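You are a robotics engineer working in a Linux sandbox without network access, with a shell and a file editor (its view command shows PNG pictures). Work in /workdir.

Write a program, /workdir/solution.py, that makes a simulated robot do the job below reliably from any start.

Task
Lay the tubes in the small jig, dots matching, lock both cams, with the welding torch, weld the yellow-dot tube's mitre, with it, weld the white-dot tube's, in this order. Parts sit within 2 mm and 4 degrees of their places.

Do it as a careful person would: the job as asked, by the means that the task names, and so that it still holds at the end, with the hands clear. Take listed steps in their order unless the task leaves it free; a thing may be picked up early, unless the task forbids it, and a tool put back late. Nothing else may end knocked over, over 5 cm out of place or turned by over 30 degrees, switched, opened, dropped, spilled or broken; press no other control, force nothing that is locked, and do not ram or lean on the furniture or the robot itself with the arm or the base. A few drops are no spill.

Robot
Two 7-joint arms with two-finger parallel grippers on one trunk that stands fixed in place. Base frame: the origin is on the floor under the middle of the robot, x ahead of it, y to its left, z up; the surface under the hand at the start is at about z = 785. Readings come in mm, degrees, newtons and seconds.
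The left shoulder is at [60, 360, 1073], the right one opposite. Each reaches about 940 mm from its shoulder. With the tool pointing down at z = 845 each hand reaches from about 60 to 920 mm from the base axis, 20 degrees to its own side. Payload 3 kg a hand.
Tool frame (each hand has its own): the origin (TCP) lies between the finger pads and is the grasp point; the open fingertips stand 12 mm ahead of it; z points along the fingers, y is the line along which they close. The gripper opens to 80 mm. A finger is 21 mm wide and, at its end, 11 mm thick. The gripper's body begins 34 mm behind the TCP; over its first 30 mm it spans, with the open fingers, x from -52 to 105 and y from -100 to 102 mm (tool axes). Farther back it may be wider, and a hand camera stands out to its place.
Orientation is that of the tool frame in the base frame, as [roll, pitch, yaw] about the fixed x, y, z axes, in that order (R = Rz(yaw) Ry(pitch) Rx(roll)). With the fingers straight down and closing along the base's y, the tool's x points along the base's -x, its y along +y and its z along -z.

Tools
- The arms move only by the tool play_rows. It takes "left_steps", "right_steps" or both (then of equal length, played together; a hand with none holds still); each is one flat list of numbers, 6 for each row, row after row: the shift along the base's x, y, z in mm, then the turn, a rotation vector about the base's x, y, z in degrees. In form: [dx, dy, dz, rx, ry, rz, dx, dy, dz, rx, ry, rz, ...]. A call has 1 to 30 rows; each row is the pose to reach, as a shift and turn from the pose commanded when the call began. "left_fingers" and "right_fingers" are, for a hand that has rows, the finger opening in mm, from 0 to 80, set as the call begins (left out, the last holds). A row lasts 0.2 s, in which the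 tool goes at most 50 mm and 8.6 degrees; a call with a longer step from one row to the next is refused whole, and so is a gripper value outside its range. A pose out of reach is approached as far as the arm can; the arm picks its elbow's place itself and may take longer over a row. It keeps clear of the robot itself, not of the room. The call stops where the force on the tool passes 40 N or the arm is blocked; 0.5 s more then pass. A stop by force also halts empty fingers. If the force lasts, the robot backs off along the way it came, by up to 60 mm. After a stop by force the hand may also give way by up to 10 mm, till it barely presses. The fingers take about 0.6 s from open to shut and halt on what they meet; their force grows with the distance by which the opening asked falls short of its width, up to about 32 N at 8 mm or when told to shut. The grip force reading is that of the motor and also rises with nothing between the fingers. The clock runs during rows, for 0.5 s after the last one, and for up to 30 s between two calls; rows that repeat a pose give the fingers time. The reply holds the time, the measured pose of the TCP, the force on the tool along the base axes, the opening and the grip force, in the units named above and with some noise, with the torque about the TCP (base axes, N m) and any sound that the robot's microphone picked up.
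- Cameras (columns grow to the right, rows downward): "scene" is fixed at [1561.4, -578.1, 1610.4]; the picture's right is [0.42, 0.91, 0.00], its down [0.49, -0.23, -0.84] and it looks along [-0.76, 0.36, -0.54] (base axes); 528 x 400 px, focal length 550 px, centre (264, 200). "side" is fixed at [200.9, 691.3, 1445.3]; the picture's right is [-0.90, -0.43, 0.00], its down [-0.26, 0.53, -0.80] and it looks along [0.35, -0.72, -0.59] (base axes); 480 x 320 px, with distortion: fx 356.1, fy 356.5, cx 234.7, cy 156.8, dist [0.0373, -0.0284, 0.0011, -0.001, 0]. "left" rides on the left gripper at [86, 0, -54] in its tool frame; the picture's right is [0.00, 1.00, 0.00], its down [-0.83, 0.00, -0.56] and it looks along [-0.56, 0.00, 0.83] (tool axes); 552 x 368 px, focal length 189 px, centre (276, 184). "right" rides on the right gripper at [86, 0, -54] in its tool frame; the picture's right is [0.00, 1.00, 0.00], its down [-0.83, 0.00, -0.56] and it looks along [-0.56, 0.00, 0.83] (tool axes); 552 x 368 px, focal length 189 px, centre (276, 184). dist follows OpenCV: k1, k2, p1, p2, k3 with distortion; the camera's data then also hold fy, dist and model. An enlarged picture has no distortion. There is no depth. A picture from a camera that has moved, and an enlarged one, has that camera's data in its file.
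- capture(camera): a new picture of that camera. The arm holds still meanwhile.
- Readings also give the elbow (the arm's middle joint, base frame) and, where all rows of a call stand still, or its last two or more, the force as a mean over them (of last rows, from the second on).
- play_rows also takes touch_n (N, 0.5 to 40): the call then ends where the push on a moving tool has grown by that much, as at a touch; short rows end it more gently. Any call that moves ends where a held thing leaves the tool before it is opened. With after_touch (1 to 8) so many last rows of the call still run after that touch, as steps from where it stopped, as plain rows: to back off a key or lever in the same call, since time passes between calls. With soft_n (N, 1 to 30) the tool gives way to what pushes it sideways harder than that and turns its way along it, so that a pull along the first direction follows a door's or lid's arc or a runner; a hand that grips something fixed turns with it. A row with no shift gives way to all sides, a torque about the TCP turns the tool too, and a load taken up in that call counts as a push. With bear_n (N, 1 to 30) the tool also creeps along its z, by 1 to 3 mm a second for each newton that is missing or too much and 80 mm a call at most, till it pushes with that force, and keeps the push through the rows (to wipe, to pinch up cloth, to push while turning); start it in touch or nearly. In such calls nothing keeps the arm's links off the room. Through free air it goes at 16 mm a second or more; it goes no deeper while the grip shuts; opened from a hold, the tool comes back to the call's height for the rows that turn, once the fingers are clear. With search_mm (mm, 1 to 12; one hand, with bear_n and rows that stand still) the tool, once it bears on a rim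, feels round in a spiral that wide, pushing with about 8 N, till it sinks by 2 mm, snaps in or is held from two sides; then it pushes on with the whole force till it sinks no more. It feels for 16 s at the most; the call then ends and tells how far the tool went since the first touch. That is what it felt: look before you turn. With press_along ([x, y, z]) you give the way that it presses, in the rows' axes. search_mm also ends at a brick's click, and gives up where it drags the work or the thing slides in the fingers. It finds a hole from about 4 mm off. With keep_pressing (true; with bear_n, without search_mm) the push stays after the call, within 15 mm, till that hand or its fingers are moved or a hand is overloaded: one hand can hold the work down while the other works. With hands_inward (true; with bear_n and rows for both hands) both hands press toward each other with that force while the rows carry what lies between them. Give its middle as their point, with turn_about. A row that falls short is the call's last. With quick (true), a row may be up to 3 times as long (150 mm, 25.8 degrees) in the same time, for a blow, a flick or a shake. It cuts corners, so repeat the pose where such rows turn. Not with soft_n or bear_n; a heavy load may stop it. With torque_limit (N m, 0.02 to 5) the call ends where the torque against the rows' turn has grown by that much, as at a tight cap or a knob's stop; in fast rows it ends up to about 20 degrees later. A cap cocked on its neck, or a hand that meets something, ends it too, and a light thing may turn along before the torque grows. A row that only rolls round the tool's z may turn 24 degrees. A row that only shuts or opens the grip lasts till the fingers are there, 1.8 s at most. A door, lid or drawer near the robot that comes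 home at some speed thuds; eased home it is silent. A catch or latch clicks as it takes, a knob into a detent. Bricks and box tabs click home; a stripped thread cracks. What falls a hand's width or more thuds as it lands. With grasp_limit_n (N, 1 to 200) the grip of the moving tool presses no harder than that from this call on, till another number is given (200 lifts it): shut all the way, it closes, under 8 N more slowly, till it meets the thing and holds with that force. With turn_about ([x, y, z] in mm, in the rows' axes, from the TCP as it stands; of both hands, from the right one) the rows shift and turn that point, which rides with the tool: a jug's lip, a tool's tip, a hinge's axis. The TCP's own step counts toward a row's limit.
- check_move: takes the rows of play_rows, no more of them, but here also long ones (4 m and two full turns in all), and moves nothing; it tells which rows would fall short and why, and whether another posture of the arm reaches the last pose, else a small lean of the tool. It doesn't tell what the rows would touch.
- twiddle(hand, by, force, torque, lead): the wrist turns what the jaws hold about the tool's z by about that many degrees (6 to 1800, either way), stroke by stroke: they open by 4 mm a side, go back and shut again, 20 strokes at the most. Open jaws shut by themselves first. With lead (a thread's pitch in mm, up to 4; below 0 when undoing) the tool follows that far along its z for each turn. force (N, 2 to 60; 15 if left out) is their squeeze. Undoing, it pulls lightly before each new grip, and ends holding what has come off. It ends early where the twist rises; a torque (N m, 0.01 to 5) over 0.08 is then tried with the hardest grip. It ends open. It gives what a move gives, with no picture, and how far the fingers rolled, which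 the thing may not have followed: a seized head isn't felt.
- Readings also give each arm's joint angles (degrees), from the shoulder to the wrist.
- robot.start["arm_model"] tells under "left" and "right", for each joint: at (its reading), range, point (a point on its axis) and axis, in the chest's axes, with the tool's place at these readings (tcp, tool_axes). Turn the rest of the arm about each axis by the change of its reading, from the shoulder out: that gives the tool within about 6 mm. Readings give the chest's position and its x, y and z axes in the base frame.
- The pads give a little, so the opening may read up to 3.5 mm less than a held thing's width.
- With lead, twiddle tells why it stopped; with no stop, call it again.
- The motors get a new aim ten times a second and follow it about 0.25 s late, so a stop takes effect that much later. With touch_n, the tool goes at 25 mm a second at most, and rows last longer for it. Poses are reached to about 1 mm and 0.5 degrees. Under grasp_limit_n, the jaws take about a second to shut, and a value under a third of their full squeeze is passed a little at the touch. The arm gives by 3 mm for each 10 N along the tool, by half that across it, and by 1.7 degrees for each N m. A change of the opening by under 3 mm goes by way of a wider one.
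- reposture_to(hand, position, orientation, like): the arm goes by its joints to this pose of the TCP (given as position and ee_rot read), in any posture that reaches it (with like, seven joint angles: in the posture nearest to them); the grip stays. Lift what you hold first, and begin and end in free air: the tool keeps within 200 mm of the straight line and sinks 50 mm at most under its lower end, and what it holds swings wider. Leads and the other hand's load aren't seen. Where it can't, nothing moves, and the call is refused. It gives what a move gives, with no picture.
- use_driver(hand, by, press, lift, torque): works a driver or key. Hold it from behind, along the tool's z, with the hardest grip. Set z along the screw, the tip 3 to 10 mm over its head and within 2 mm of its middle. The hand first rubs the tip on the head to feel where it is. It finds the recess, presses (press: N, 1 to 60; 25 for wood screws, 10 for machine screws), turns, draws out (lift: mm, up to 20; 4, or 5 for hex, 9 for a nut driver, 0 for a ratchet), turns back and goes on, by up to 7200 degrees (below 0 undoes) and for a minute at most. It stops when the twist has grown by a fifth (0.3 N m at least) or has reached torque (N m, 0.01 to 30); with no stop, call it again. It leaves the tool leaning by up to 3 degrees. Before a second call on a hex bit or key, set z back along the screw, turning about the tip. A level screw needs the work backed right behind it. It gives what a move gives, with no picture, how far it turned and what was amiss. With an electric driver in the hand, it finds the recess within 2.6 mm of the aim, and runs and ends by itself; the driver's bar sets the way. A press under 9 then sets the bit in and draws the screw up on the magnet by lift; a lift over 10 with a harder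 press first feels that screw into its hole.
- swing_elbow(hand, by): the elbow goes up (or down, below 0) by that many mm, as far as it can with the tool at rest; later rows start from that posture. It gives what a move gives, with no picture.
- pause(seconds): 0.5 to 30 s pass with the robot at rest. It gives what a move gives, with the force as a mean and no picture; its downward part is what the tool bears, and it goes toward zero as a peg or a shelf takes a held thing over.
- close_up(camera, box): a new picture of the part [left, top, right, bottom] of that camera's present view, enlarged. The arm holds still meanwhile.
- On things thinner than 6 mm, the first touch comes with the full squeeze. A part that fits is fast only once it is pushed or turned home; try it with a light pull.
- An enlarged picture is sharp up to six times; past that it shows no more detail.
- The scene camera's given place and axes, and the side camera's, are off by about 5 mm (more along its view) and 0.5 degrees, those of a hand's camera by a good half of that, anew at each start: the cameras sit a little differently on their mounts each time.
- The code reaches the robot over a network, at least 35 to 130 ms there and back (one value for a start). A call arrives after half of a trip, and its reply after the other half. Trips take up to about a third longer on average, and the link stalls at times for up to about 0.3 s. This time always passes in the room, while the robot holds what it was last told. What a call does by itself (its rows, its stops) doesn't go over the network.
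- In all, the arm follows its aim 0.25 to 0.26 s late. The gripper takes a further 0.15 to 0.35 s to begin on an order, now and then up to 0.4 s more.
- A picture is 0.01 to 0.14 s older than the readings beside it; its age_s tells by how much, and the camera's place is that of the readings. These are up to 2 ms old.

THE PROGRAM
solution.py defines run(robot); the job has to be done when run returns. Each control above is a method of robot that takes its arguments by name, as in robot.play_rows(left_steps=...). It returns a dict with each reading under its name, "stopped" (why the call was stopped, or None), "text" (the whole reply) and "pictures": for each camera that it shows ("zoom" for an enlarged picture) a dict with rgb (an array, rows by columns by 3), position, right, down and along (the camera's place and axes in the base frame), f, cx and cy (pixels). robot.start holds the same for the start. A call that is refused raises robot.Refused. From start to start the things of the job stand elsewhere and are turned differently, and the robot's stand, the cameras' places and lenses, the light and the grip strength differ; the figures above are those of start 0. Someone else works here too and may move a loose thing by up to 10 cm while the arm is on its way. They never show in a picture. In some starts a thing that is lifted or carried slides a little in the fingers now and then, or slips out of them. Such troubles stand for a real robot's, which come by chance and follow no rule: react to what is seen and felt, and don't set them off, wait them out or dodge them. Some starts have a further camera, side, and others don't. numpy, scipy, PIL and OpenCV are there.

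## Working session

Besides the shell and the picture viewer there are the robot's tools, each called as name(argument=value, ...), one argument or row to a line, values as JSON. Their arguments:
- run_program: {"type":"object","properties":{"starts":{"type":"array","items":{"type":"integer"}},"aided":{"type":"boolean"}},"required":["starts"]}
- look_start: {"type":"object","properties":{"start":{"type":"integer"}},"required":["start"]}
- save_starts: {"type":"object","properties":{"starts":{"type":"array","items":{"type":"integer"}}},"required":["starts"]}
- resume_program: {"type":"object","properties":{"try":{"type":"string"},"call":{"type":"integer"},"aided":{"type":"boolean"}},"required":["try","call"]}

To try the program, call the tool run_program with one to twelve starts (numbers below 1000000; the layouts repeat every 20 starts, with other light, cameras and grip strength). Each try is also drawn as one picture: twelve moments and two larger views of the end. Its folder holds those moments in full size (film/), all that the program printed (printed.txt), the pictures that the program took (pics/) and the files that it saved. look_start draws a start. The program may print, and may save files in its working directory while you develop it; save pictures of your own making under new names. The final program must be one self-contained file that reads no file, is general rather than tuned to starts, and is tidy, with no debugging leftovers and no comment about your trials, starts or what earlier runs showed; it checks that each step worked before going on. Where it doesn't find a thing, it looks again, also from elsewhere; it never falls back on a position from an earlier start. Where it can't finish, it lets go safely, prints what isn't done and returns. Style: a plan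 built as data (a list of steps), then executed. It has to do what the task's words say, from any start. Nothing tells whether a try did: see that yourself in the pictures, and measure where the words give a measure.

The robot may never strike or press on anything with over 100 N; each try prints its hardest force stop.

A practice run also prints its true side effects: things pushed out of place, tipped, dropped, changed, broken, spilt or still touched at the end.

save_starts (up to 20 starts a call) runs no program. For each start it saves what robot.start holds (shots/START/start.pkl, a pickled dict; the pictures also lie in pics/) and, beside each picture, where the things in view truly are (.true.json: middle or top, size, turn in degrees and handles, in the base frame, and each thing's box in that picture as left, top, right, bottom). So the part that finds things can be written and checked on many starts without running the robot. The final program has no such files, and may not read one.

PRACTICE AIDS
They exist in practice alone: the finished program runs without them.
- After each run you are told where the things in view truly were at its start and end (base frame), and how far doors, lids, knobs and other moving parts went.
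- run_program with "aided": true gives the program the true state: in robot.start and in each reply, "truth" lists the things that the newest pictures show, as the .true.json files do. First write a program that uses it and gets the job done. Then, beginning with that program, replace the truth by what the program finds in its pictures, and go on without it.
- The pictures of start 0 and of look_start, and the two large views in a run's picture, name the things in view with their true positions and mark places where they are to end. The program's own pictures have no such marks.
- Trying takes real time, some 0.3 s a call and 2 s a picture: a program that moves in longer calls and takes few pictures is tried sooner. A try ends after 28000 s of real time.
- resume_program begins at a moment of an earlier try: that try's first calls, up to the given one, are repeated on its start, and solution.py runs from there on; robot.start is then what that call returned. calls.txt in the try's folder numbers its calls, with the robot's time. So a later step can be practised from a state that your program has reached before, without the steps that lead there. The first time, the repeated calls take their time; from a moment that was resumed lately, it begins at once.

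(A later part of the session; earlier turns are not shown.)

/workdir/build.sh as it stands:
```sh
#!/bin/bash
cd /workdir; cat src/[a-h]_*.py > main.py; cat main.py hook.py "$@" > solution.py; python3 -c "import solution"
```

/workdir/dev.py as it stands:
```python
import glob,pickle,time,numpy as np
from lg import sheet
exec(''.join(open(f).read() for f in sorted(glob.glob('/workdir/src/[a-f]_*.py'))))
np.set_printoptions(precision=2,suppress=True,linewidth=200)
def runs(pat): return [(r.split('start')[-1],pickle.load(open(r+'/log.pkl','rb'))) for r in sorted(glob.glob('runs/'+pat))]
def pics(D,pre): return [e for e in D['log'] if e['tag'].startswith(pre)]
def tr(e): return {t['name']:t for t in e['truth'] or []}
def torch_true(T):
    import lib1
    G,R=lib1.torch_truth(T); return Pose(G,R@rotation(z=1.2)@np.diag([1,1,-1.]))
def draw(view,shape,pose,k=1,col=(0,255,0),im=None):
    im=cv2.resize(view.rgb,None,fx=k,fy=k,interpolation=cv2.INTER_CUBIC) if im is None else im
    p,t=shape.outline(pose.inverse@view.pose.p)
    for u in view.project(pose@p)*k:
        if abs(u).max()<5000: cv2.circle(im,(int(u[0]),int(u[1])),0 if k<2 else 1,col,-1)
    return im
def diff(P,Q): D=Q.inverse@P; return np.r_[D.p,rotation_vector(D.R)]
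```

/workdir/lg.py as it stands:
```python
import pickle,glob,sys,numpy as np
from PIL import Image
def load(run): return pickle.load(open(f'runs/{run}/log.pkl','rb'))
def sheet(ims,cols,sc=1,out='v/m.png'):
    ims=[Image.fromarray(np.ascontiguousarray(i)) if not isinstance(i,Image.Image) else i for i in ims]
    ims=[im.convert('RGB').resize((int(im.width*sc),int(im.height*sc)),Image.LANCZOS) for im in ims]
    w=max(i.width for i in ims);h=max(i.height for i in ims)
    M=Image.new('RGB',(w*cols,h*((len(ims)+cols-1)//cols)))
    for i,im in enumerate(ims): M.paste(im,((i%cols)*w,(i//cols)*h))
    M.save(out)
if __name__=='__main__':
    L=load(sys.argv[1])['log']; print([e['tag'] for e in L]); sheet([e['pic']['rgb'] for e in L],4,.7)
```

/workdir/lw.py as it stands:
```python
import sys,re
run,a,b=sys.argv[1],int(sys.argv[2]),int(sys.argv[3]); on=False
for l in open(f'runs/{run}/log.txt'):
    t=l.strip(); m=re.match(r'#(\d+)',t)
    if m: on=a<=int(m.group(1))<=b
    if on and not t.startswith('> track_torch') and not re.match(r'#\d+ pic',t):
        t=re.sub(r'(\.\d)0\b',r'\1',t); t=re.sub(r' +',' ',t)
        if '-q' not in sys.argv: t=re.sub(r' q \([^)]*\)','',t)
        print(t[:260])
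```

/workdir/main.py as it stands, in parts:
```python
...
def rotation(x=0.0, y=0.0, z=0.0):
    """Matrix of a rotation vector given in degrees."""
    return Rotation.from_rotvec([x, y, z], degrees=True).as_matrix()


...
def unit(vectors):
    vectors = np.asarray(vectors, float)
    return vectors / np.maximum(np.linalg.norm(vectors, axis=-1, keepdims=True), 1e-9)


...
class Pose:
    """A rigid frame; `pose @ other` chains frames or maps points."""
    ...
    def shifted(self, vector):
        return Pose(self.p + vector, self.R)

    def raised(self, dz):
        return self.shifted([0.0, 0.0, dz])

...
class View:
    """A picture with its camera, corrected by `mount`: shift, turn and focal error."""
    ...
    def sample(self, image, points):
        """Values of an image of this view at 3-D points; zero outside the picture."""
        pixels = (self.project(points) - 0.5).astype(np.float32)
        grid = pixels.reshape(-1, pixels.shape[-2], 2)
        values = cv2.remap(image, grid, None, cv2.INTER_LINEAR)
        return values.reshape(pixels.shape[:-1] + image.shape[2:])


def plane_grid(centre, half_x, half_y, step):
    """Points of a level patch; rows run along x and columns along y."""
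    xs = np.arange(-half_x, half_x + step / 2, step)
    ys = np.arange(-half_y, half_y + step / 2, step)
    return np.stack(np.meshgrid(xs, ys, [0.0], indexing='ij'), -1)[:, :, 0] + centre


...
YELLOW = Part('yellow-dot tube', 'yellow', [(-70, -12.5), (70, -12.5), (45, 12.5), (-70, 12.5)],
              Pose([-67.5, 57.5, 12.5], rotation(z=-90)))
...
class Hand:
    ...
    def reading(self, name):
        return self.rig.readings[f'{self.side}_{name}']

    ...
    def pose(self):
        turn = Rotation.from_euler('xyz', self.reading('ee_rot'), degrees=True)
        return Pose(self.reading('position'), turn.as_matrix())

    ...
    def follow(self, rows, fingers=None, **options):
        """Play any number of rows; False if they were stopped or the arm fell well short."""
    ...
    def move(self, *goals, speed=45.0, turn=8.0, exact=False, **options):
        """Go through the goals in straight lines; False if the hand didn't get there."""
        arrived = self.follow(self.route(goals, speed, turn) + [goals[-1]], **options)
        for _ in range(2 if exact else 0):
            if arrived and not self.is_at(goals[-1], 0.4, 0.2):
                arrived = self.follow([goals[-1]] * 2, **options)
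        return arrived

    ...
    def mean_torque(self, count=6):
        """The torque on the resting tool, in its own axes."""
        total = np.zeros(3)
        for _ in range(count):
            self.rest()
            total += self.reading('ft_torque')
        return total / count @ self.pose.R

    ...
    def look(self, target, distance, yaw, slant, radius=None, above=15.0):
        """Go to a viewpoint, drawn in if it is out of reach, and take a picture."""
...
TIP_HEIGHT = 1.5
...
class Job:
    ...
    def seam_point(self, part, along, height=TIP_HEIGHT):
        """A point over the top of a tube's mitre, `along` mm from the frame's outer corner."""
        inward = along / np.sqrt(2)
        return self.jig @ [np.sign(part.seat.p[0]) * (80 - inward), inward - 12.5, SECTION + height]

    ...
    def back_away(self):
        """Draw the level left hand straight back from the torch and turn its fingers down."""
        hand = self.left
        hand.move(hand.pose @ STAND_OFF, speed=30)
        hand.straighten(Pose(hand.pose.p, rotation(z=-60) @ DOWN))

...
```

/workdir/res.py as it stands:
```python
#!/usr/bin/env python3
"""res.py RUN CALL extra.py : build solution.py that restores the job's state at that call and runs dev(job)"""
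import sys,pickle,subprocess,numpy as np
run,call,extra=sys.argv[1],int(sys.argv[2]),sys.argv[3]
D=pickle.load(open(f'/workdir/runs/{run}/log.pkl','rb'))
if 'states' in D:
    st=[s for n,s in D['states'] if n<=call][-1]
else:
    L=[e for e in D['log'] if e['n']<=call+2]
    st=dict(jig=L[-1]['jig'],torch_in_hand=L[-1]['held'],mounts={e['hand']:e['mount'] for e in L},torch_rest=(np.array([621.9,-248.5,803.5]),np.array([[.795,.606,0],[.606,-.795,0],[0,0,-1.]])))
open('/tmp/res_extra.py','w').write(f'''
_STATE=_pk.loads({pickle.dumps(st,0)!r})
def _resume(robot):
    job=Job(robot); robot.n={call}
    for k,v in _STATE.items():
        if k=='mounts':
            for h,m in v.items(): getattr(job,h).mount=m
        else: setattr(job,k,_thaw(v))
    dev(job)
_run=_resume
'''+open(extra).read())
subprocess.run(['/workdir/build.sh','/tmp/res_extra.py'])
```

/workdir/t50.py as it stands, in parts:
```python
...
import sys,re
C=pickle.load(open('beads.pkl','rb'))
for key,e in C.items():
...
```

View /workdir/v/m.png

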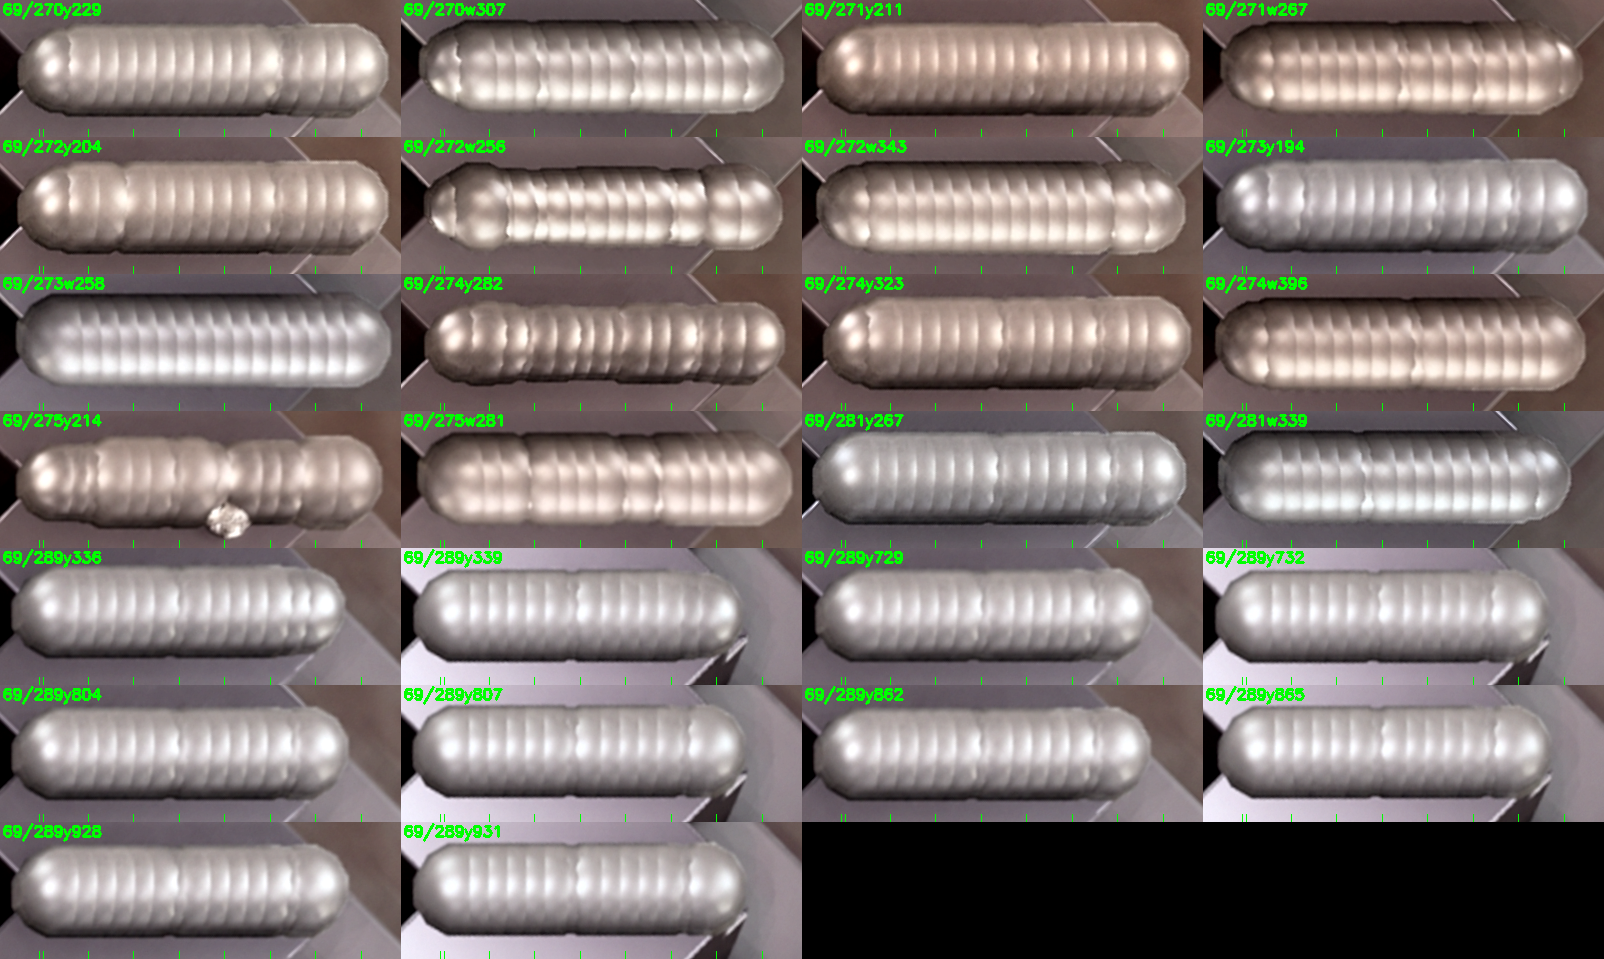

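View /workdir/runs/069_start289/film.png

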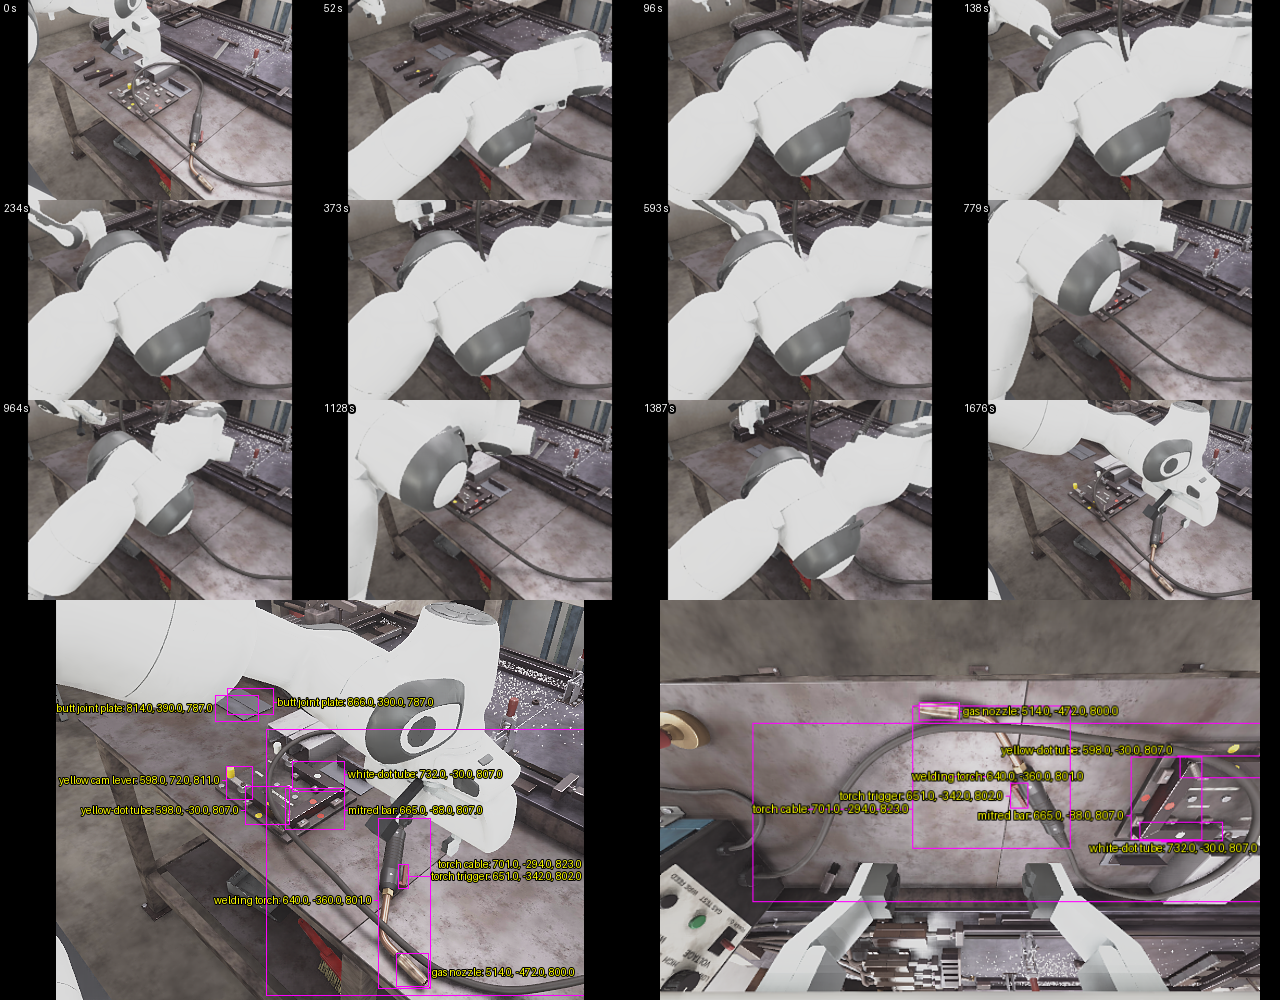

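```bash
cd /workdir && python3 wv.py '069*' | fold -w 230; cat wv.py | head -40; cat src/f_jig.py
```

```text
069_start270 
  weld:yellow#149 Ty-0.11 SQ163 Ty-0.06 Ty0.02 M(tw -1.) RUN211 RUN220 () 
  weld:white#230 Ty0.02 Ty-0.01 Ty-0.04 M(tw -1.5) RUN286 RUN298 () BACK308
069_start271 
  weld:yellow#142 Ty-0.05 Ty-0.05 M(tw 3.2) RUN187 RUN202 () 
  weld:white#212 Ty-0.03 M(tw 2.9) RUN252 RUN258 () BACK268
069_start272 
  weld:yellow#144 Ty-0.05 Ty-0.04 M(tw 1.9) RUN189 RUN195 () 
  weld:white#205 Ty-0.05 M(tw 1.8) RUN242 L!248 () Ty-0.02 Ty-0.05 M!289 Ty-0.01 Ty-0.02 M(tw 5.6) RUN334 () BACK344 [stopped in row 26 (right hand): the force on the t]
069_start273 
  weld:yellow#139 Ty-0.04 M(tw 1.4) RUN176 RUN185 () 
  weld:white#195 Ty-0.01 Ty-0.04 M(tw 1.4) RUN240 RUN249 () BACK259
069_start274 
  weld:yellow#237 Ty-0.06 M(tw -5.9) RUN268 L!274 () Ty-0.03 M(tw -4.5) RUN314 () 
  weld:white#324 Ty-0.02 Ty-0.04 M(tw -4.4) RUN375 RUN387 () BACK397 [stopped in row 27 (right hand): the force on the t]
069_start275 
  weld:yellow#155 [right hand out of reach, approached as far as the ] Ty-0.04 M(tw 2.3) RUN190 RUN205 () 
  weld:white#215 Ty-0.02 Ty-0.03 M(tw 2.2) RUN266 RUN272 () BACK282
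069_start281 
  weld:yellow#143 Ty-0.03 Ty-0.04 Ty-0.04 Ty-0.05 Ty-0.05 Ty-0.07 Ty-0.05 M(tw -0.7) RUN252 RUN258 () 
  weld:white#268 Ty-0.07 Ty-0.07 Ty-0.06 M(tw 0.8) RUN321 RUN330 () BACK340 [stopped in row 21 (right hand): the force on the t]
069_start289 
  weld:yellow#278 Ty-0.04 M(tw 2.) RUN321 RUN327 ((0.50 3.30)) Ty-0.01 SQ354 Ty-0.03 SQ374 Ty-0.05 SQ394 Ty-0.03 SQ414 Ty-0.01 SQ434 Ty-0.02 SQ454 Ty-0.01 SQ474 Ty0.01 H!493 Ty-0.04 Ty-0.01 SQ518 Ty-0.02 SQ538 Ty-0.02 SQ558 Ty-0.0
2 SQ578 Ty-0.02 SQ598 Ty-0.02 SQ618 Ty-0.02 H!637 BACK637 PICK645 Ty-0.01 Ty-0.01 Ty-0.02 M(tw 10.6) RUN720 ((0.50 2.30)) Ty-0. Ty-0.02 Ty-0.01 M(tw 10.6) RUN795 ((0.50 2.30)) Ty-0.01 Ty-0.02 M(tw 10.6) RUN853 ((0.50 2.30)) Ty0.01
 Ty-0. Ty-0.02 M(tw 10.9) RUN919 ((0.50 2.30)) Ty-0. Ty-0. Ty0. M(tw 11.) L!985
import glob,re,sys
for r in sorted(glob.glob('runs/'+sys.argv[1])):
    out=[]; n=0
    for l in open(r+'/log.txt'):
        t=re.sub(r' +',' ',l.strip()); m=re.match(r'#(\d+)',t)
        if m: n=int(m.group(1))
        if t.startswith('> weld:'): out.append('\n  '+t[2:]+'#%d'%n)
        if not out: continue
        if t.startswith('< mean_torque'): out.append('Ty'+t.split('[')[1].split()[1])
        for k,a in [('hover','H'),('measure_tip','M'),('line_up','L'),('face_torch','F'),('weld_runs','W')]:
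            if t.startswith('< '+k) and 'False' in t: out.append(a+'!%d'%n)
        if t.startswith('< measure_tip True'): out.append('M(tw %s)'%t.split('[')[-1].split()[1])
        for k,a in [('square_torch','SQ'),('put_torch_back','BACK'),('pick_torch','PICK'),('weld_run','RUN')]:
            if t.startswith('> '+k) and not t.startswith('> weld_runs'): out.append(a+'%d'%n)
        if t.startswith('< bare_str'): out.append(t[t.index('('):])
        if 'weld_run' not in t and '!!' in t and 'click' not in t: out.append('['+t[t.index('!!')+3:][:50]+']')
    print(r[5:],*out)


# ---------------------------------------------------------------- cams, cable and beads

class Cam:
    """A cam lever; its angle is 0 when open and 90 when locked."""

    def __init__(self, colour, side):
        self.colour, self.side = colour, side

    def knob(self, angle):
        """Pose of the knob's middle in the jig's frame."""
        lever = Pose([67.5 * self.side, 147.5, 34.5], rotation(z=-angle * self.side))
        return lever @ Pose([-45.0 * self.side, 0, 0])


YELLOW_CAM, WHITE_CAM = Cam('yellow', -1), Cam('white', 1)


def cam_angle(view, jig, cam):
    """The lever's angle and how clearly its knob shows there."""
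    angles, image = np.arange(-10.0, 105.0), tint(view.rgb, cam.colour)
    spokes = np.array([rotation(z=angle)[0] for angle in range(0, 360, 15)])
    tops = np.array([(jig @ cam.knob(angle)).p + [0, 0, 9.5] for angle in angles])[:, None]
    edges = Edges(view, 1.5)
    rim = edges.strengths(tops + 9 * spokes, np.cross(spokes, [0, 0, 1.0]) + 0 * tops).mean(1)
    paint = view.sample(image, tops + 6 * spokes).mean(1)
    clearness = rim * paint / max(paint.max(), 1.0)
    return angles[clearness.argmax()], clearness.max()


def cable_across(view, jig):
    """From 0 to 1: how clearly a long dark band of the cable's width lies over the jig's plate."""
    shade = cv2.GaussianBlur(np.log(view.rgb.astype(np.float32).mean(2) + 10), (0, 0), 0.7)
    clearest = 0.0
    for yaw in range(0, 180, 5):
        grid = jig @ Pose([0, 85, 30], rotation(z=yaw)) @ plane_grid([0, 0, 0], 190, 190, 1.5)
        patch = cv2.blur(view.sample(shade, grid), (1, 7))
        rise = np.roll(patch, -1, 1) - np.roll(patch, 1, 1)
        sides = [cv2.dilate(np.roll(sign * rise, -5 * sign, 1), np.ones((1, 3))) for sign in (1, -1)]
        uneven = cv2.dilate(np.abs(np.roll(patch, -2, 0) - np.roll(patch, 2, 0)), np.ones((1, 5)))
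        band = cv2.blur(np.clip((np.minimum(*sides) - 2 * uneven) / 0.15, 0, 1), (1, 50))
        local = jig.inverse @ grid
        on_plate = (np.abs(local[..., 0]) < 90) & (np.abs(local[..., 1] - 70) < 100)
        clearest = max(clearest, band[on_plate].max())
    return clearest


def bead_shows(view, seam):
    """For points a millimetre apart along a seam: whether both flanks of a full bead run beside each."""
    ahead = unit(seam[-1] - seam[0])
    aside = np.outer([-1, 1], np.arange(3.3, 5.6, 0.25))[..., None] * np.cross([0, 0, 1.0], ahead)
    points = seam[:, None, None] + aside
    flanks = Edges(view, 1.5).strengths(points, ahead + 0 * points).max(2)
    return cv2.morphologyEx(flanks, cv2.MORPH_CLOSE, np.ones((3, 1))).min(1) > 0.3
```

```bash
cd /workdir && cat > t60.py <<'E'
from dev import *
import sys,re
C=pickle.load(open('beads.pkl','rb')); ims=[]
for key,e in C.items():
    if re.search(sys.argv[1],key):
        im=np.array(e['pic']['rgb']); im=cv2.resize(im,None,fx=520/im.shape[0],fy=520/im.shape[0]); cv2.putText(im,key,(2,14),0,.5,(0,255,0),2)
        im=cv2.resize(im,(540,520)); ims.append(im)
sheet(ims,3,1)
E
python3 t60.py '69/(289y336|289y339|289y931|275y|281y|270y)'
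```

```text
(no output)
```

View /workdir/v/m.png

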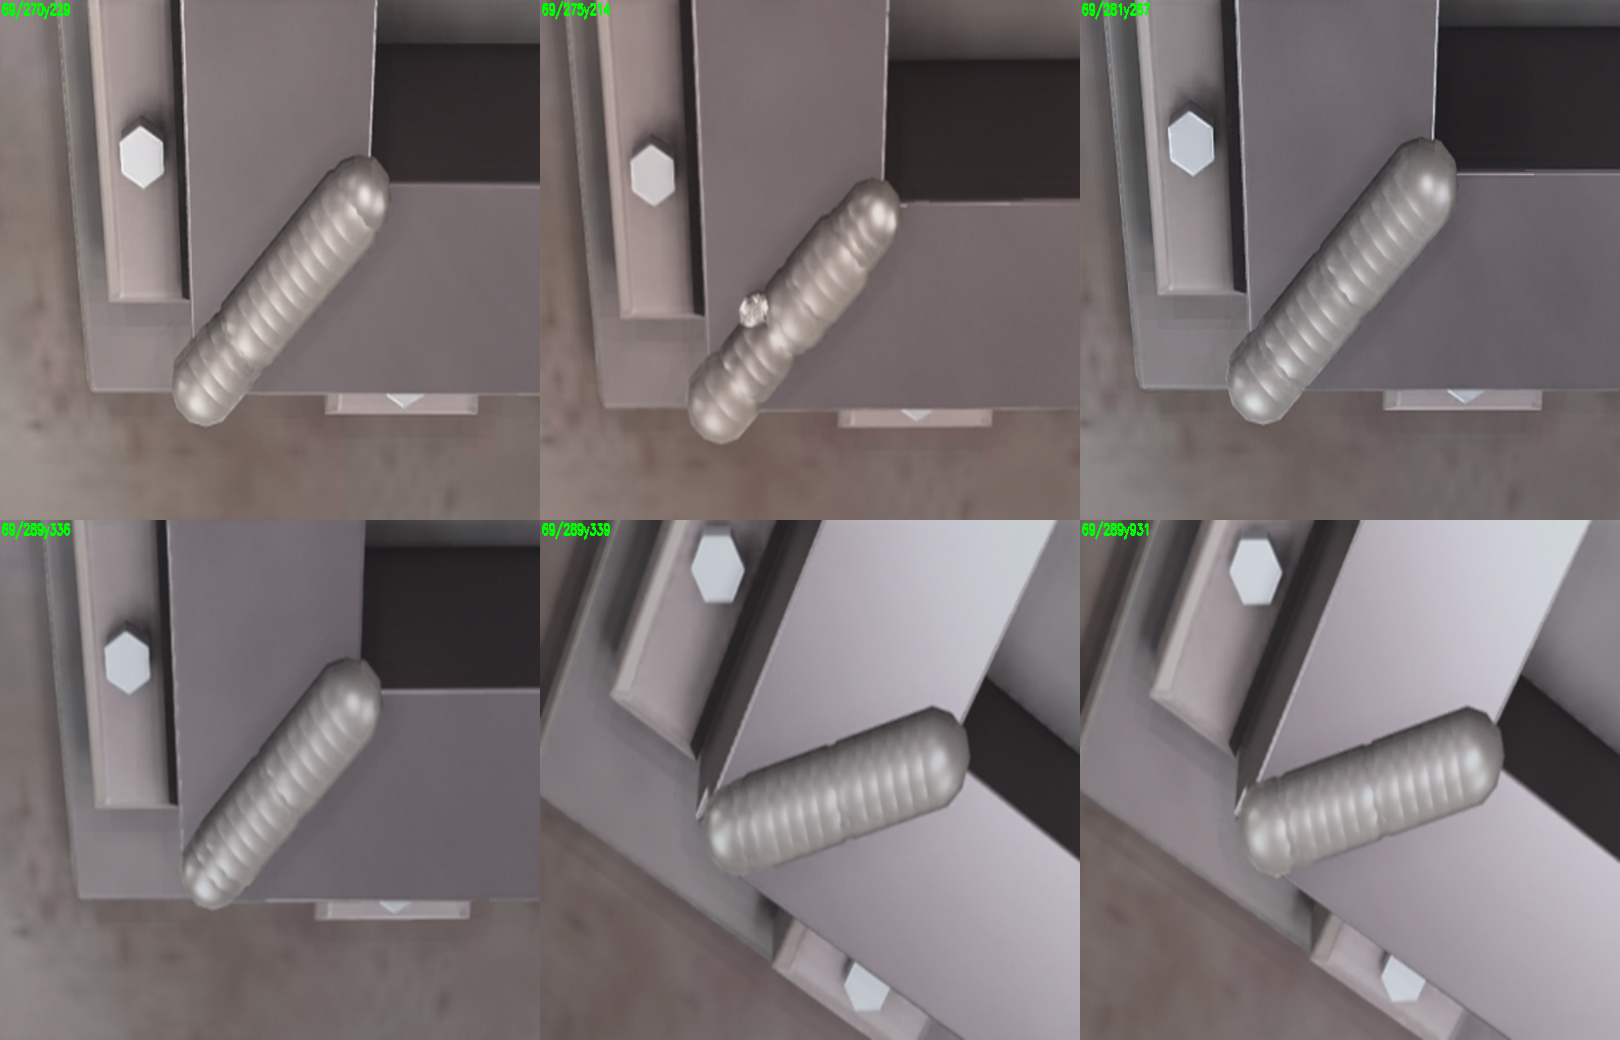

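```bash
cd /workdir && python3 lw.py 069_start289 296 332 | cut -c1-260; echo ......; python3 lw.py 069_start289 786 800 | cut -c1-260
```

```text
< track_torch True tip in hand [267.21 -89.36 9.8 ] <[14.3 -0.4 -0.5] [ -0. 2.3 179. ]>
< measure_tip True tip in hand [266.7 -86.23 7.43] <[12.7 -0.2 -0.8] [ -0.3 2. 179.7]>
> weld_runs:yellow
#300 628.3 play (r 6 (720.4 -88.9 1078.8) F (-0.7 0.6 -7.4) T [ 0.09 -0.01 -0.15] gap 34.9)
> face_torch
#301 630.0 play (l 5 (649.6 166.7 1062.7) F (0.3 -0.9 -0.3) T [ 0.03 0.02 -0.01] gap 70.5)
#302 632.5 repo (l 0 (651.8 165.4 1061.3) F (-0.2 -0.1 0.3) T [ 0.02 0.02 -0.01] gap 70.5)
#303 635.4 play (l 11 (684.6 -41.5 1053.4) F (-0.3 -0.3 0.1) T [ 0.01 -0.03 0. ] gap 70.5)
< face_torch True
#304 638.2 play (l 11 (690.6 -91.9 1050.8) F (0.1 -0.3 0.8) T [-0.04 0.04 -0.01] gap 70.5)
> line_up:yellow
< track_torch True tip in hand [266.7 -86.2 7.49] <[12.7 -0.2 -0.8] [ -0.3 2. 179.7]>
#307 642.4 play (l 11 (686.3 -92.1 1044.5) F (0.4 -0.6 -2.2) T [-0.01 -0. -0.03] gap 70.5) (r 11 (716.0 -88.4 1069.7) F (-1.2 -0.2 -7.1) T [ 0.08 0.04 -0.1 ] gap 34.9)
< track_torch True tip in hand [266.7 -86.19 7.58] <[12.7 -0.2 -0.8] [ -0.3 2. 179.7]>
#310 646.0 play (l 8 (684.6 -92.7 1045.9) F (1.4 1.1 -2.2) T [-0.05 -0.01 -0.05] gap 70.6) (r 8 (718.0 -88.6 1068.5) F (-0.6 -1.1 -4.4) T [ 0.18 0.03 -0.05] gap 34.9)
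< track_torch True tip in hand [266.65 -86.32 7.94] <[12.7 -0.2 -0.8] [ -0.3 2.1 179.7]>
#313 649.5 play (l 8 (686.3 -92.3 1042.1) F (-0.3 -0.3 -0.3) T [-0. 0. -0.02] gap 70.1) (r 8 (718.5 -91.4 1070.2) F (0.2 -0.3 -6.5) T [ 0.11 0.03 -0.1 ] gap 35.0)
< track_torch True tip in hand [266.7 -86.19 7.61] <[12.7 -0.2 -0.8] [ -0.3 2. 179.7]>
#316 653.1 play (l 8 (686.9 -93.7 1044.8) F (2.7 0.3 -1.3) T [-0. -0.02 0.01] gap 70.7) (r 8 (718.1 -88.7 1068.8) F (-1.8 0.0 -6.2) T [ 0.08 -0.01 -0.06] gap 34.8)
< track_torch True tip in hand [266.72 -86.15 7.61] <[12.7 -0.2 -0.8] [ -0.3 2. 179.7]>
#319 656.7 play (l 8 (686.4 -92.7 1043.8) F (1.8 1.1 -0.6) T [-0.01 0.03 -0.07] gap 70.6) (r 8 (719.6 -90.4 1069.3) F (-1.3 -0.4 -6.0) T [ 0.09 0.02 -0.07] gap 34.8)
< track_torch True tip in hand [266.72 -86.15 7.6 ] <[12.7 -0.2 -0.8] [ -0.3 2. 179.7]>
< line_up:yellow True
> weld_run:yellow
#322 664.8 play (l 30 (712.4 -68.0 1042.7) F (-0.6 0.2 0.2) T [-0.01 0.01 -0.02] gap 70.6) (r 30 (742.5 -67.2 1068.4) F (-0.5 -0.3 -6.7) T [ 0.07 -0.02 -0.13] gap 34.8) !! heard: click
< weld_run:yellow None
> line_up:yellow
< track_torch True tip in hand [266.72 -86.15 7.58] <[12.7 -0.2 -0.8] [ -0.3 2. 179.7]>
#325 670.6 play (l 18 (687.5 -92.9 1043.3) F (0.6 1.3 -1.0) T [-0.06 -0.01 0. ] gap 70.6) (r 18 (718.6 -89.2 1069.3) F (-1.0 -0.2 -7.1) T [ 0.1 -0. -0.04] gap 34.8)
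< track_torch True tip in hand [266.72 -86.12 7.61] <[12.7 -0.2 -0.8] [ -0.3 2. 179.7]>
< line_up:yellow True
> weld_run:yellow
#328 674.8 play (l 11 (711.1 -70.0 1042.4) F (0.4 0.3 -0.9) T [-0.03 0.02 -0.02] gap 70.7) (r 11 (741.6 -65.5 1069.8) F (0.5 0.0 -6.4) T [ 0.08 -0.03 -0.12] gap 34.8) !! heard: click
< weld_run:yellow None
#329 675.8 play (l 2 (714.6 -69.3 1039.5) F (-0.1 0.4 -0.1) T [-0.02 -0.01 0.01] gap 70.7)
> back_away
#330 679.5 play (l 15 (675.8 187.1 1052.2) F (-0.6 -0.1 -0.1) T [-0. -0.01 -0.03] gap 70.7)
#331 680.5 play (l 2 (675.8 187.0 1052.2) F (-0.8 0.4 0.2) T [-0.06 -0.01 0.01] gap 70.7)
#332 683.5 repo (l 0 (675.3 187.2 1051.2) F (-0.6 -0.6 0.3) T [-0.02 0.01 -0.05] gap 70.7)
< back_away None
......
< track_torch True tip in hand [261.55 -83.95 50.25] <[11.2 -0. 2.5] [ 0.6 10.6 -179.8]>
#787 1364.8 play (l 8 (689.1 -114.0 1042.1) F (3.2 0.6 -1.1) T [-0.03 -0.01 -0. ] gap 70.5) (r 8 (721.2 -115.9 1066.0) F (-3.0 -1.0 -5.5) T [ 0.1 -0.01 -0.04] gap 35.0)
< track_torch True tip in hand [261.54 -83.95 50.29] <[11.2 -0. 2.5] [ 0.6 10.6 -179.8]>
#790 1368.3 play (l 8 (686.5 -115.1 1041.7) F (1.4 1.2 -0.8) T [-0.01 0.02 -0.04] gap 70.4) (r 8 (719.3 -117.1 1067.2) F (-2.3 -0.2 -6.8) T [ 0.1 -0.05 -0.02] gap 35.0)
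< track_torch True tip in hand [261.54 -83.95 50.28] <[11.2 -0. 2.5] [ 0.6 10.6 -179.8]>
#793 1371.9 play (l 8 (688.9 -114.2 1042.9) F (1.4 -0.7 -1.5) T [ 0.02 0.05 -0.01] gap 70.4) (r 8 (719.4 -116.8 1065.9) F (-0.8 0.6 -4.9) T [ 0.13 0. -0.05] gap 35.0)
< track_torch True tip in hand [261.54 -83.94 50.3 ] <[11.2 -0. 2.5] [ 0.6 10.6 -179.8]>
< line_up:yellow True
> weld_run:yellow
#796 1374.8 play (l 4 (693.1 -114.9 1039.9) F (-0.5 0.1 -0.5) T [-0.02 -0. 0.03] gap 70.4) (r 4 (721.4 -114.7 1065.2) F (0.4 -0.9 -7.9) T [ 0.13 0.03 -0.08] gap 35.0) !! heard: click
< weld_run:yellow None
#797 1375.9 play (l 2 (694.8 -112.9 1038.6) F (0.3 -0.8 0.4) T [-0.04 0.02 0.02] gap 70.4)
> back_away
#798 1379.3 play (l 14 (666.4 143.3 1071.8) F (-0.2 0.2 0.2) T [ 0.02 -0.01 -0. ] gap 70.4)
#799 1380.4 play (l 2 (666.3 143.4 1072.0) F (-0.3 1.0 -0.2) T [ 0.04 0. -0.01] gap 70.4)
#800 1383.3 repo (l 0 (666.9 143.3 1071.9) F (-0.1 0.4 0.0) T [-0.02 0.03 0. ] gap 70.4)
< back_away None
```

```bash
cd /workdir && python3 - <<'E'
from dev import *
C=pickle.load(open('beads.pkl','rb')); ims=[]
for key in ['69/289y336','69/289y339','69/289y732','69/289y931','69/270y229','69/281y267']:
    e=C[key]; v=View(e['pic'],e['mount']); J=Pose(*e['jig'])
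    g=J@Pose([-76,-8.5,25.0],rotation(z=135))@plane_grid([0,0,0],10,11,0.042)
    im=v.sample(v.rgb,g).astype(np.float32); lo,hi=np.percentile(im,[0.2,99.8]); im=np.clip((im-lo)/(hi-lo)*255,0,255).astype(np.uint8)
    cv2.putText(im,key,(2,14),0,.5,(0,255,0),2); ims.append(im)
sheet(ims,3,1)
E
```

```text
(no output)
```

View /workdir/v/m.png

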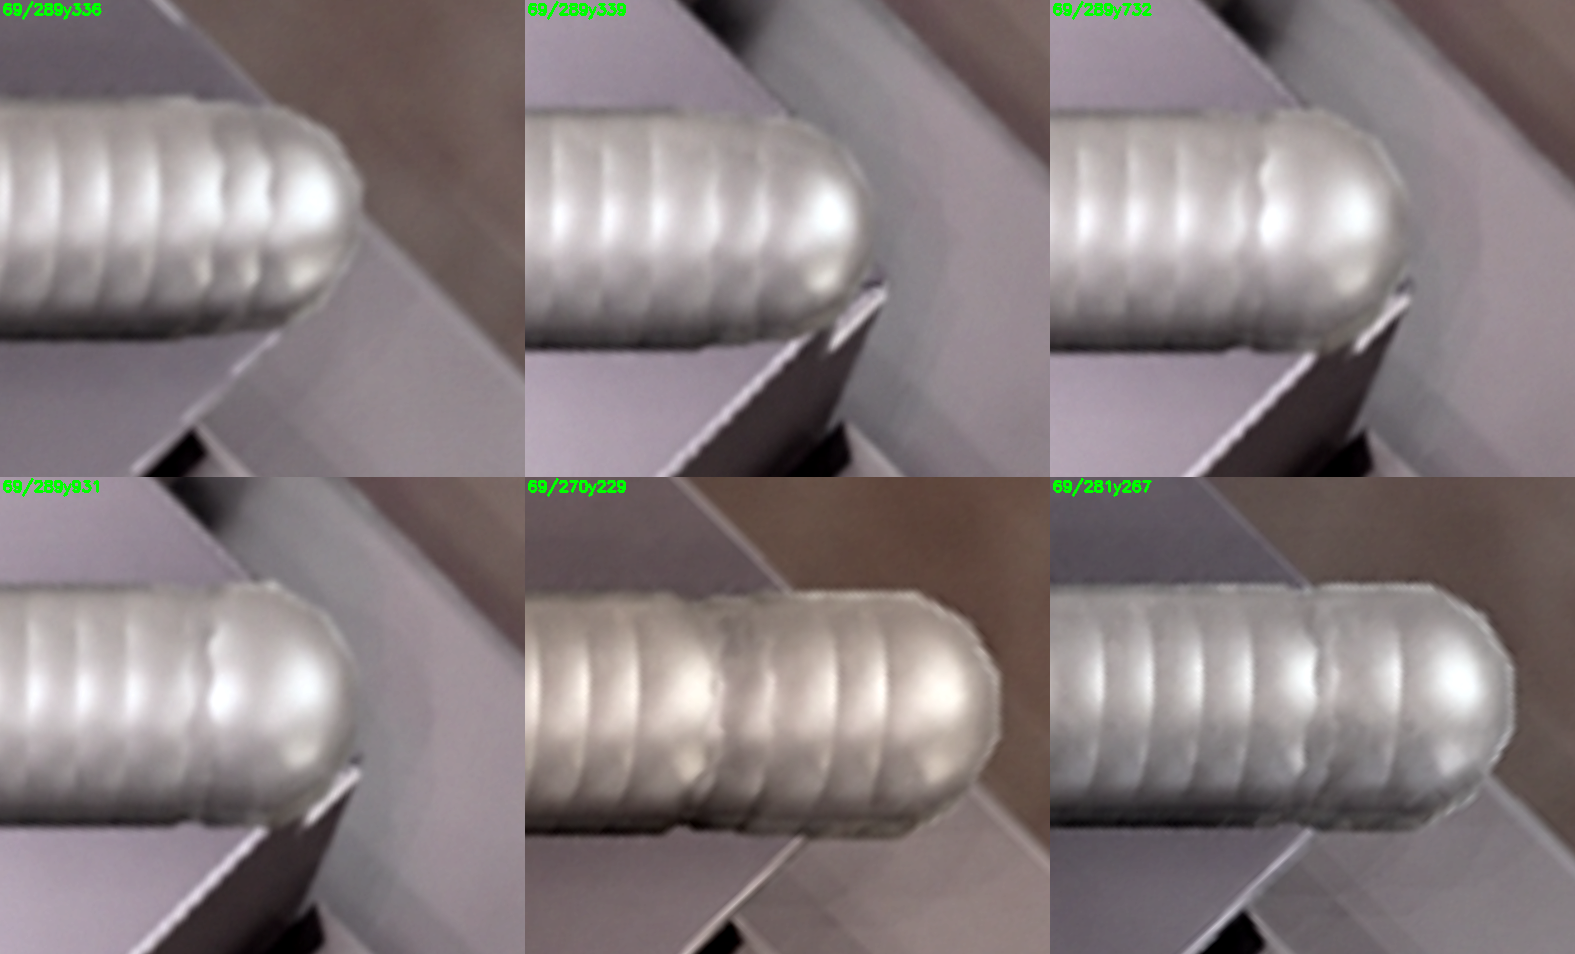

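```bash
cd /workdir && cat hook.py; sed -n '/#316 /,/#329 /p' runs/069_start289/log.txt | cut -c1-220; sed -n 316,330p runs/069_start289/calls.txt | cut -c1-300
```

```text
# ======== development hooks ========
import pickle as _pk, sys as _sys, functools as _ft, time as _time
np.set_printoptions(precision=2,suppress=True,linewidth=200)
_STATES=[]; _LOG=[]; _ST={'stack':[]}
def _w(*a):
    with open('log.txt','a') as f: f.write(' '*len(_ST['stack'])+' '.join(_fmt(x) for x in a)+'\n')
def _fmt(x):
    if isinstance(x,Pose): return '<%s %s>'%(np.round(x.p,1),np.round(Rotation.from_matrix(x.R).as_euler('xyz',degrees=True),1))
    if isinstance(x,(tuple,list)): return '('+' '.join(_fmt(y) for y in x)+')'
    if isinstance(x,(float,np.floating)): return '%.2f'%x
    if isinstance(x,Part): return x.colour
    if isinstance(x,Cam): return x.colour+'cam'
    if isinstance(x,(View,Job,dict)): return '.'
    return str(x)
class _Spy:
    def __init__(s,r): s.r=r; s.start=dict(r.start); s.Refused=r.Refused; s.n=0; s.last=r.start
    def __getattr__(s,k):
        def f(**a):
            s.n+=1
            _STATES.append((s.n-1,_freeze(_ST['job'])))
            try: r=getattr(s.r,k)(**a)
            except s.r.Refused as e: _w('REFUSED',k,str(e)); raise
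            if k in('capture','close_up'):
                P=r['pictures'][a['camera'] if k=='capture' else 'zoom']; job=_ST['job']
                _LOG.append(dict(tag='/'.join(_ST['stack']),n=s.n,hand=a['camera'],pic=P,truth=r.get('truth'),mount=getattr(job,a['camera']).mount,jig=job.jig and (job.jig.p,job.jig.R),
                    left=(job.left.pose.p,job.left.pose.R),right=(job.right.pose.p,job.right.pose.R),held=job.torch_in_hand and (job.torch_in_hand.p,job.torch_in_hand.R)))
                _ST['T']={t['name']:t for t in r.get('truth') or []}
                _w('#%d pic %d'%(s.n,len(_LOG)-1),a['camera'])
                if _ST['stack'][-1:] and _ST['stack'][-1].startswith('survey'): _ST.setdefault('TT',{}).update(_ST['T'])
            else:
                s.last=r
                ex=[l for l in r['text'].split('\n') if not any(l.startswith(q) for q in('clock','left_','right_','chest','left joints','right joints','stops so'))]
                if k!='pause' or ex:
                    hs=[h for h in('left','right') if h+'_steps' in a or a.get('hand')==h]
                    _w('#%d'%s.n,r['clock'],k[:4],*[(h[0],len(a.get(h+'_steps',[]))//6,r[h+'_position'],'F',r[h+'_wrist_force'],'T',np.array(r[h+'_ft_torque'])@Rotation.from_euler('xyz',r[h+'_ee_rot'],degrees=True).as_matrix(),'gap',r[h+'_finger_gap'],'q',[int(x) for x in r[h+'_joint angles']]) for h in hs],'!!' if ex else '',*ex)
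            return r
        return f
def _trace(f,name):
    @_ft.wraps(f)
    def g(*a,**k):
        lab=name+''.join(':'+x.colour for x in a if isinstance(x,(Part,Cam)))
        _w('>',lab); _ST['stack'].append(lab)
        try: r=f(*a,**k)
        finally: _ST['stack'].pop()
        ex=_ST['job'].torch_in_hand if 'track' in name or 'tip' in name else None
        _w('<',lab,r,*(['tip in hand',ex@WIRE_TIP,ex] if ex else [])); return r
    return g
_SKIP={'torch_stayed','stance_turn','tool_for','guide_torch','tip','holds_part','holds_torch','torch_at','seam_point','trigger_pose','lifting_path','park','twist','room','other_parts'}
_orig={}
for _k,_v in list(vars(Job).items()):
    if callable(_v) and not _k.startswith('_') and _k not in _SKIP: _orig[_v]=_trace(_v,_k); setattr(Job,_k,_orig[_v])
PLAN=[(t,_orig.get(f,f),*a) for t,f,*a in PLAN]
def _show(name):
    f=globals()[name]
    def g(*a,**k):
        r=f(*a,**k); _w('  =',name,r)
        if name in('search_fallen','search_part'):
            t=_ST.get('TT',{}).get({'red':'mitred bar'}.get(a[1].colour,a[1].name))
            if t and r: _w('   true',a[1].colour,'err',r.p-t['centre'],'tilt %.0f/%.0f'%(np.degrees(np.arccos(min(r.R[2,2],1))),t['tilt']),'q',match([Edges(v,1.2) for v in a[0]],a[1].shape,r))
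            elif t and name=='search_fallen': _w('   true MISSED',t['centre'],t['tilt'])
        return r
    globals()[name]=g
for _k in('search_jig','calibrate','cable_across','search_part','search_fallen','sight_part','search_torch','cam_angle'): _show(_k)
Hand.mean_torque=_trace(Hand.mean_torque,'mean_torque')
_init=Job.__init__
def _init2(s,robot): _ST['job']=s; _init(s,robot)
Job.__init__=_init2
_run=run
def run(robot):
    t=_time.time()
    try: _run(_Spy(robot))
    finally: _pk.dump(dict(log=_LOG,states=_STATES),open('log.pkl','wb')); _w('real s',_time.time()-t)
def _thaw(v):
    if isinstance(v,tuple) and len(v)==2 and getattr(v[1],'shape',0)==(3,3): return Pose(*v)
    if isinstance(v,set): return {p for p in PARTS if p.colour in v}
    if isinstance(v,dict): return {{p.colour:p for p in (BAR,YELLOW,WHITE)}.get(k,k):_thaw(x) for k,x in v.items()}
    return v
def _fr(v):
    if isinstance(v,Pose): return (v.p,v.R)
    if isinstance(v,set): return {k.colour for k in v}
    if isinstance(v,dict): return {getattr(k,'colour',k):_fr(x) for k,x in v.items()}
    return v
def _freeze(job):
    st={k:_fr(v) for k,v in vars(job).items() if k not in('rig','left','right') and not callable(v)}
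    st['mounts']={h:getattr(job,h).mount for h in('left','right')}; return st
   #316 653.10 play (l 8 (686.90 -93.70 1044.80) F (2.70 0.30 -1.30) T [-0.   -0.02  0.01] gap 70.70 q (11 34 18 94 105 55 -99)) (r 8 (718.10 -88.70 1068.80) F (-1.80 0.00 -6.20) T [ 0.08 -0.01 -0.06] gap 34.80 q (-24 47
   > track_torch
    #318 pic 59 right
   < track_torch True tip in hand [266.72 -86.15   7.61] <[12.7 -0.2 -0.8] [ -0.3   2.  179.7]>
   #319 656.70 play (l 8 (686.40 -92.70 1043.80) F (1.80 1.10 -0.60) T [-0.01  0.03 -0.07] gap 70.60 q (11 34 18 95 105 55 -99)) (r 8 (719.60 -90.40 1069.30) F (-1.30 -0.40 -6.00) T [ 0.09  0.02 -0.07] gap 34.80 q (-24 4
   > track_torch
    #321 pic 60 right
   < track_torch True tip in hand [266.72 -86.15   7.6 ] <[12.7 -0.2 -0.8] [ -0.3   2.  179.7]>
  < line_up:yellow True
  > weld_run:yellow
   #322 664.80 play (l 30 (712.40 -68.00 1042.70) F (-0.60 0.20 0.20) T [-0.01  0.01 -0.02] gap 70.60 q (10 36 16 91 102 57 -97)) (r 30 (742.50 -67.20 1068.40) F (-0.50 -0.30 -6.70) T [ 0.07 -0.02 -0.13] gap 34.80 q (-20
  < weld_run:yellow None
  > line_up:yellow
   > track_torch
    #324 pic 61 right
   < track_torch True tip in hand [266.72 -86.15   7.58] <[12.7 -0.2 -0.8] [ -0.3   2.  179.7]>
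   #325 670.60 play (l 18 (687.50 -92.90 1043.30) F (0.60 1.30 -1.00) T [-0.06 -0.01  0.  ] gap 70.60 q (11 34 18 94 104 54 -99)) (r 18 (718.60 -89.20 1069.30) F (-1.00 -0.20 -7.10) T [ 0.1  -0.   -0.04] gap 34.80 q (-24
   > track_torch
    #327 pic 62 right
   < track_torch True tip in hand [266.72 -86.12   7.61] <[12.7 -0.2 -0.8] [ -0.3   2.  179.7]>
  < line_up:yellow True
  > weld_run:yellow
   #328 674.80 play (l 11 (711.10 -70.00 1042.40) F (0.40 0.30 -0.90) T [-0.03  0.02 -0.02] gap 70.70 q (10 36 17 92 102 57 -97)) (r 11 (741.60 -65.50 1069.80) F (0.50 0.00 -6.40) T [ 0.08 -0.03 -0.12] gap 34.80 q (-20 5
  < weld_run:yellow None
  #329 675.80 play (l 2 (714.60 -69.30 1039.50) F (-0.10 0.40 -0.10) T [-0.02 -0.01  0.01] gap 70.70 q (10 37 17 91 101 57 -97)) 
316 653.1 s play_rows
317 654.2 s pause
318 654.4 s capture
319 656.7 s play_rows
320 657.8 s pause
321 657.9 s capture
322 664.8 s play_rows
323 666.0 s pause
324 666.1 s capture
325 670.6 s play_rows
326 671.7 s pause
327 671.8 s capture
328 674.8 s play_rows
329 675.8 s play_rows
330 679.5 s play_rows
```

```bash
cd /workdir && grep -h "heard" runs/06[3-9]*/log.txt | sed 's/.*!!//' | sort | uniq -c | sort -rn | head; for f in runs/0{4[4-9],6[3-9]}*/log.txt; do awk -v f=$f '/> line_up/{s=1} /< line_up/{s=0} s&&/heard/{print f, substr($0,1,200)}' $f; done | head -20
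```

```text
    146  heard: click
```

```bash
cd /workdir && cat > x17.py <<'E'
def _al(job,part):
    a=job.seam_point(part,0); u=unit(job.seam_point(part,10)-a); d=job.tip-a
    return np.round([d@u, np.cross(u,d)[2], d[2]+TIP_HEIGHT],2)
def dev(job):
    part=YELLOW
    print('start',_al(job,part),job.right.mean_torque(3))
    job.left.move(job.left.pose @ Pose([0, 3, 0])); job.back_away()
    print('free',_al(job,part),job.right.mean_torque(3))
    _ST['stack'].append('tipview')
    for yaw,slant in ((-90,60),(-45,60)):
        job.left.look(job.seam_point(part,2,2),260,yaw,slant,radius=25,above=0)
    _ST['stack'].pop()
    u=unit(job.seam_point(part,10)-job.seam_point(part,0))
    for k in range(4):
        p=job.right.pose
        job.right.follow([p.shifted(u*1.19*j) for j in (0,1,2,3)])
        print('along',_al(job,part),job.right.mean_torque(3))
    for k in range(7):
        p=job.right.pose
        job.right.follow([p.raised(-0.5),p.raised(-1.0),p.raised(-1.0)])
        print('down',_al(job,part),np.round(job.right.pose.p,1),job.right.mean_torque(3),job.right.reading('wrist_force'))
    job.right.move(job.right.pose.raised(30))
E
python3 res.py 069_start289 321 x17.py
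```

```text
(no output)
```

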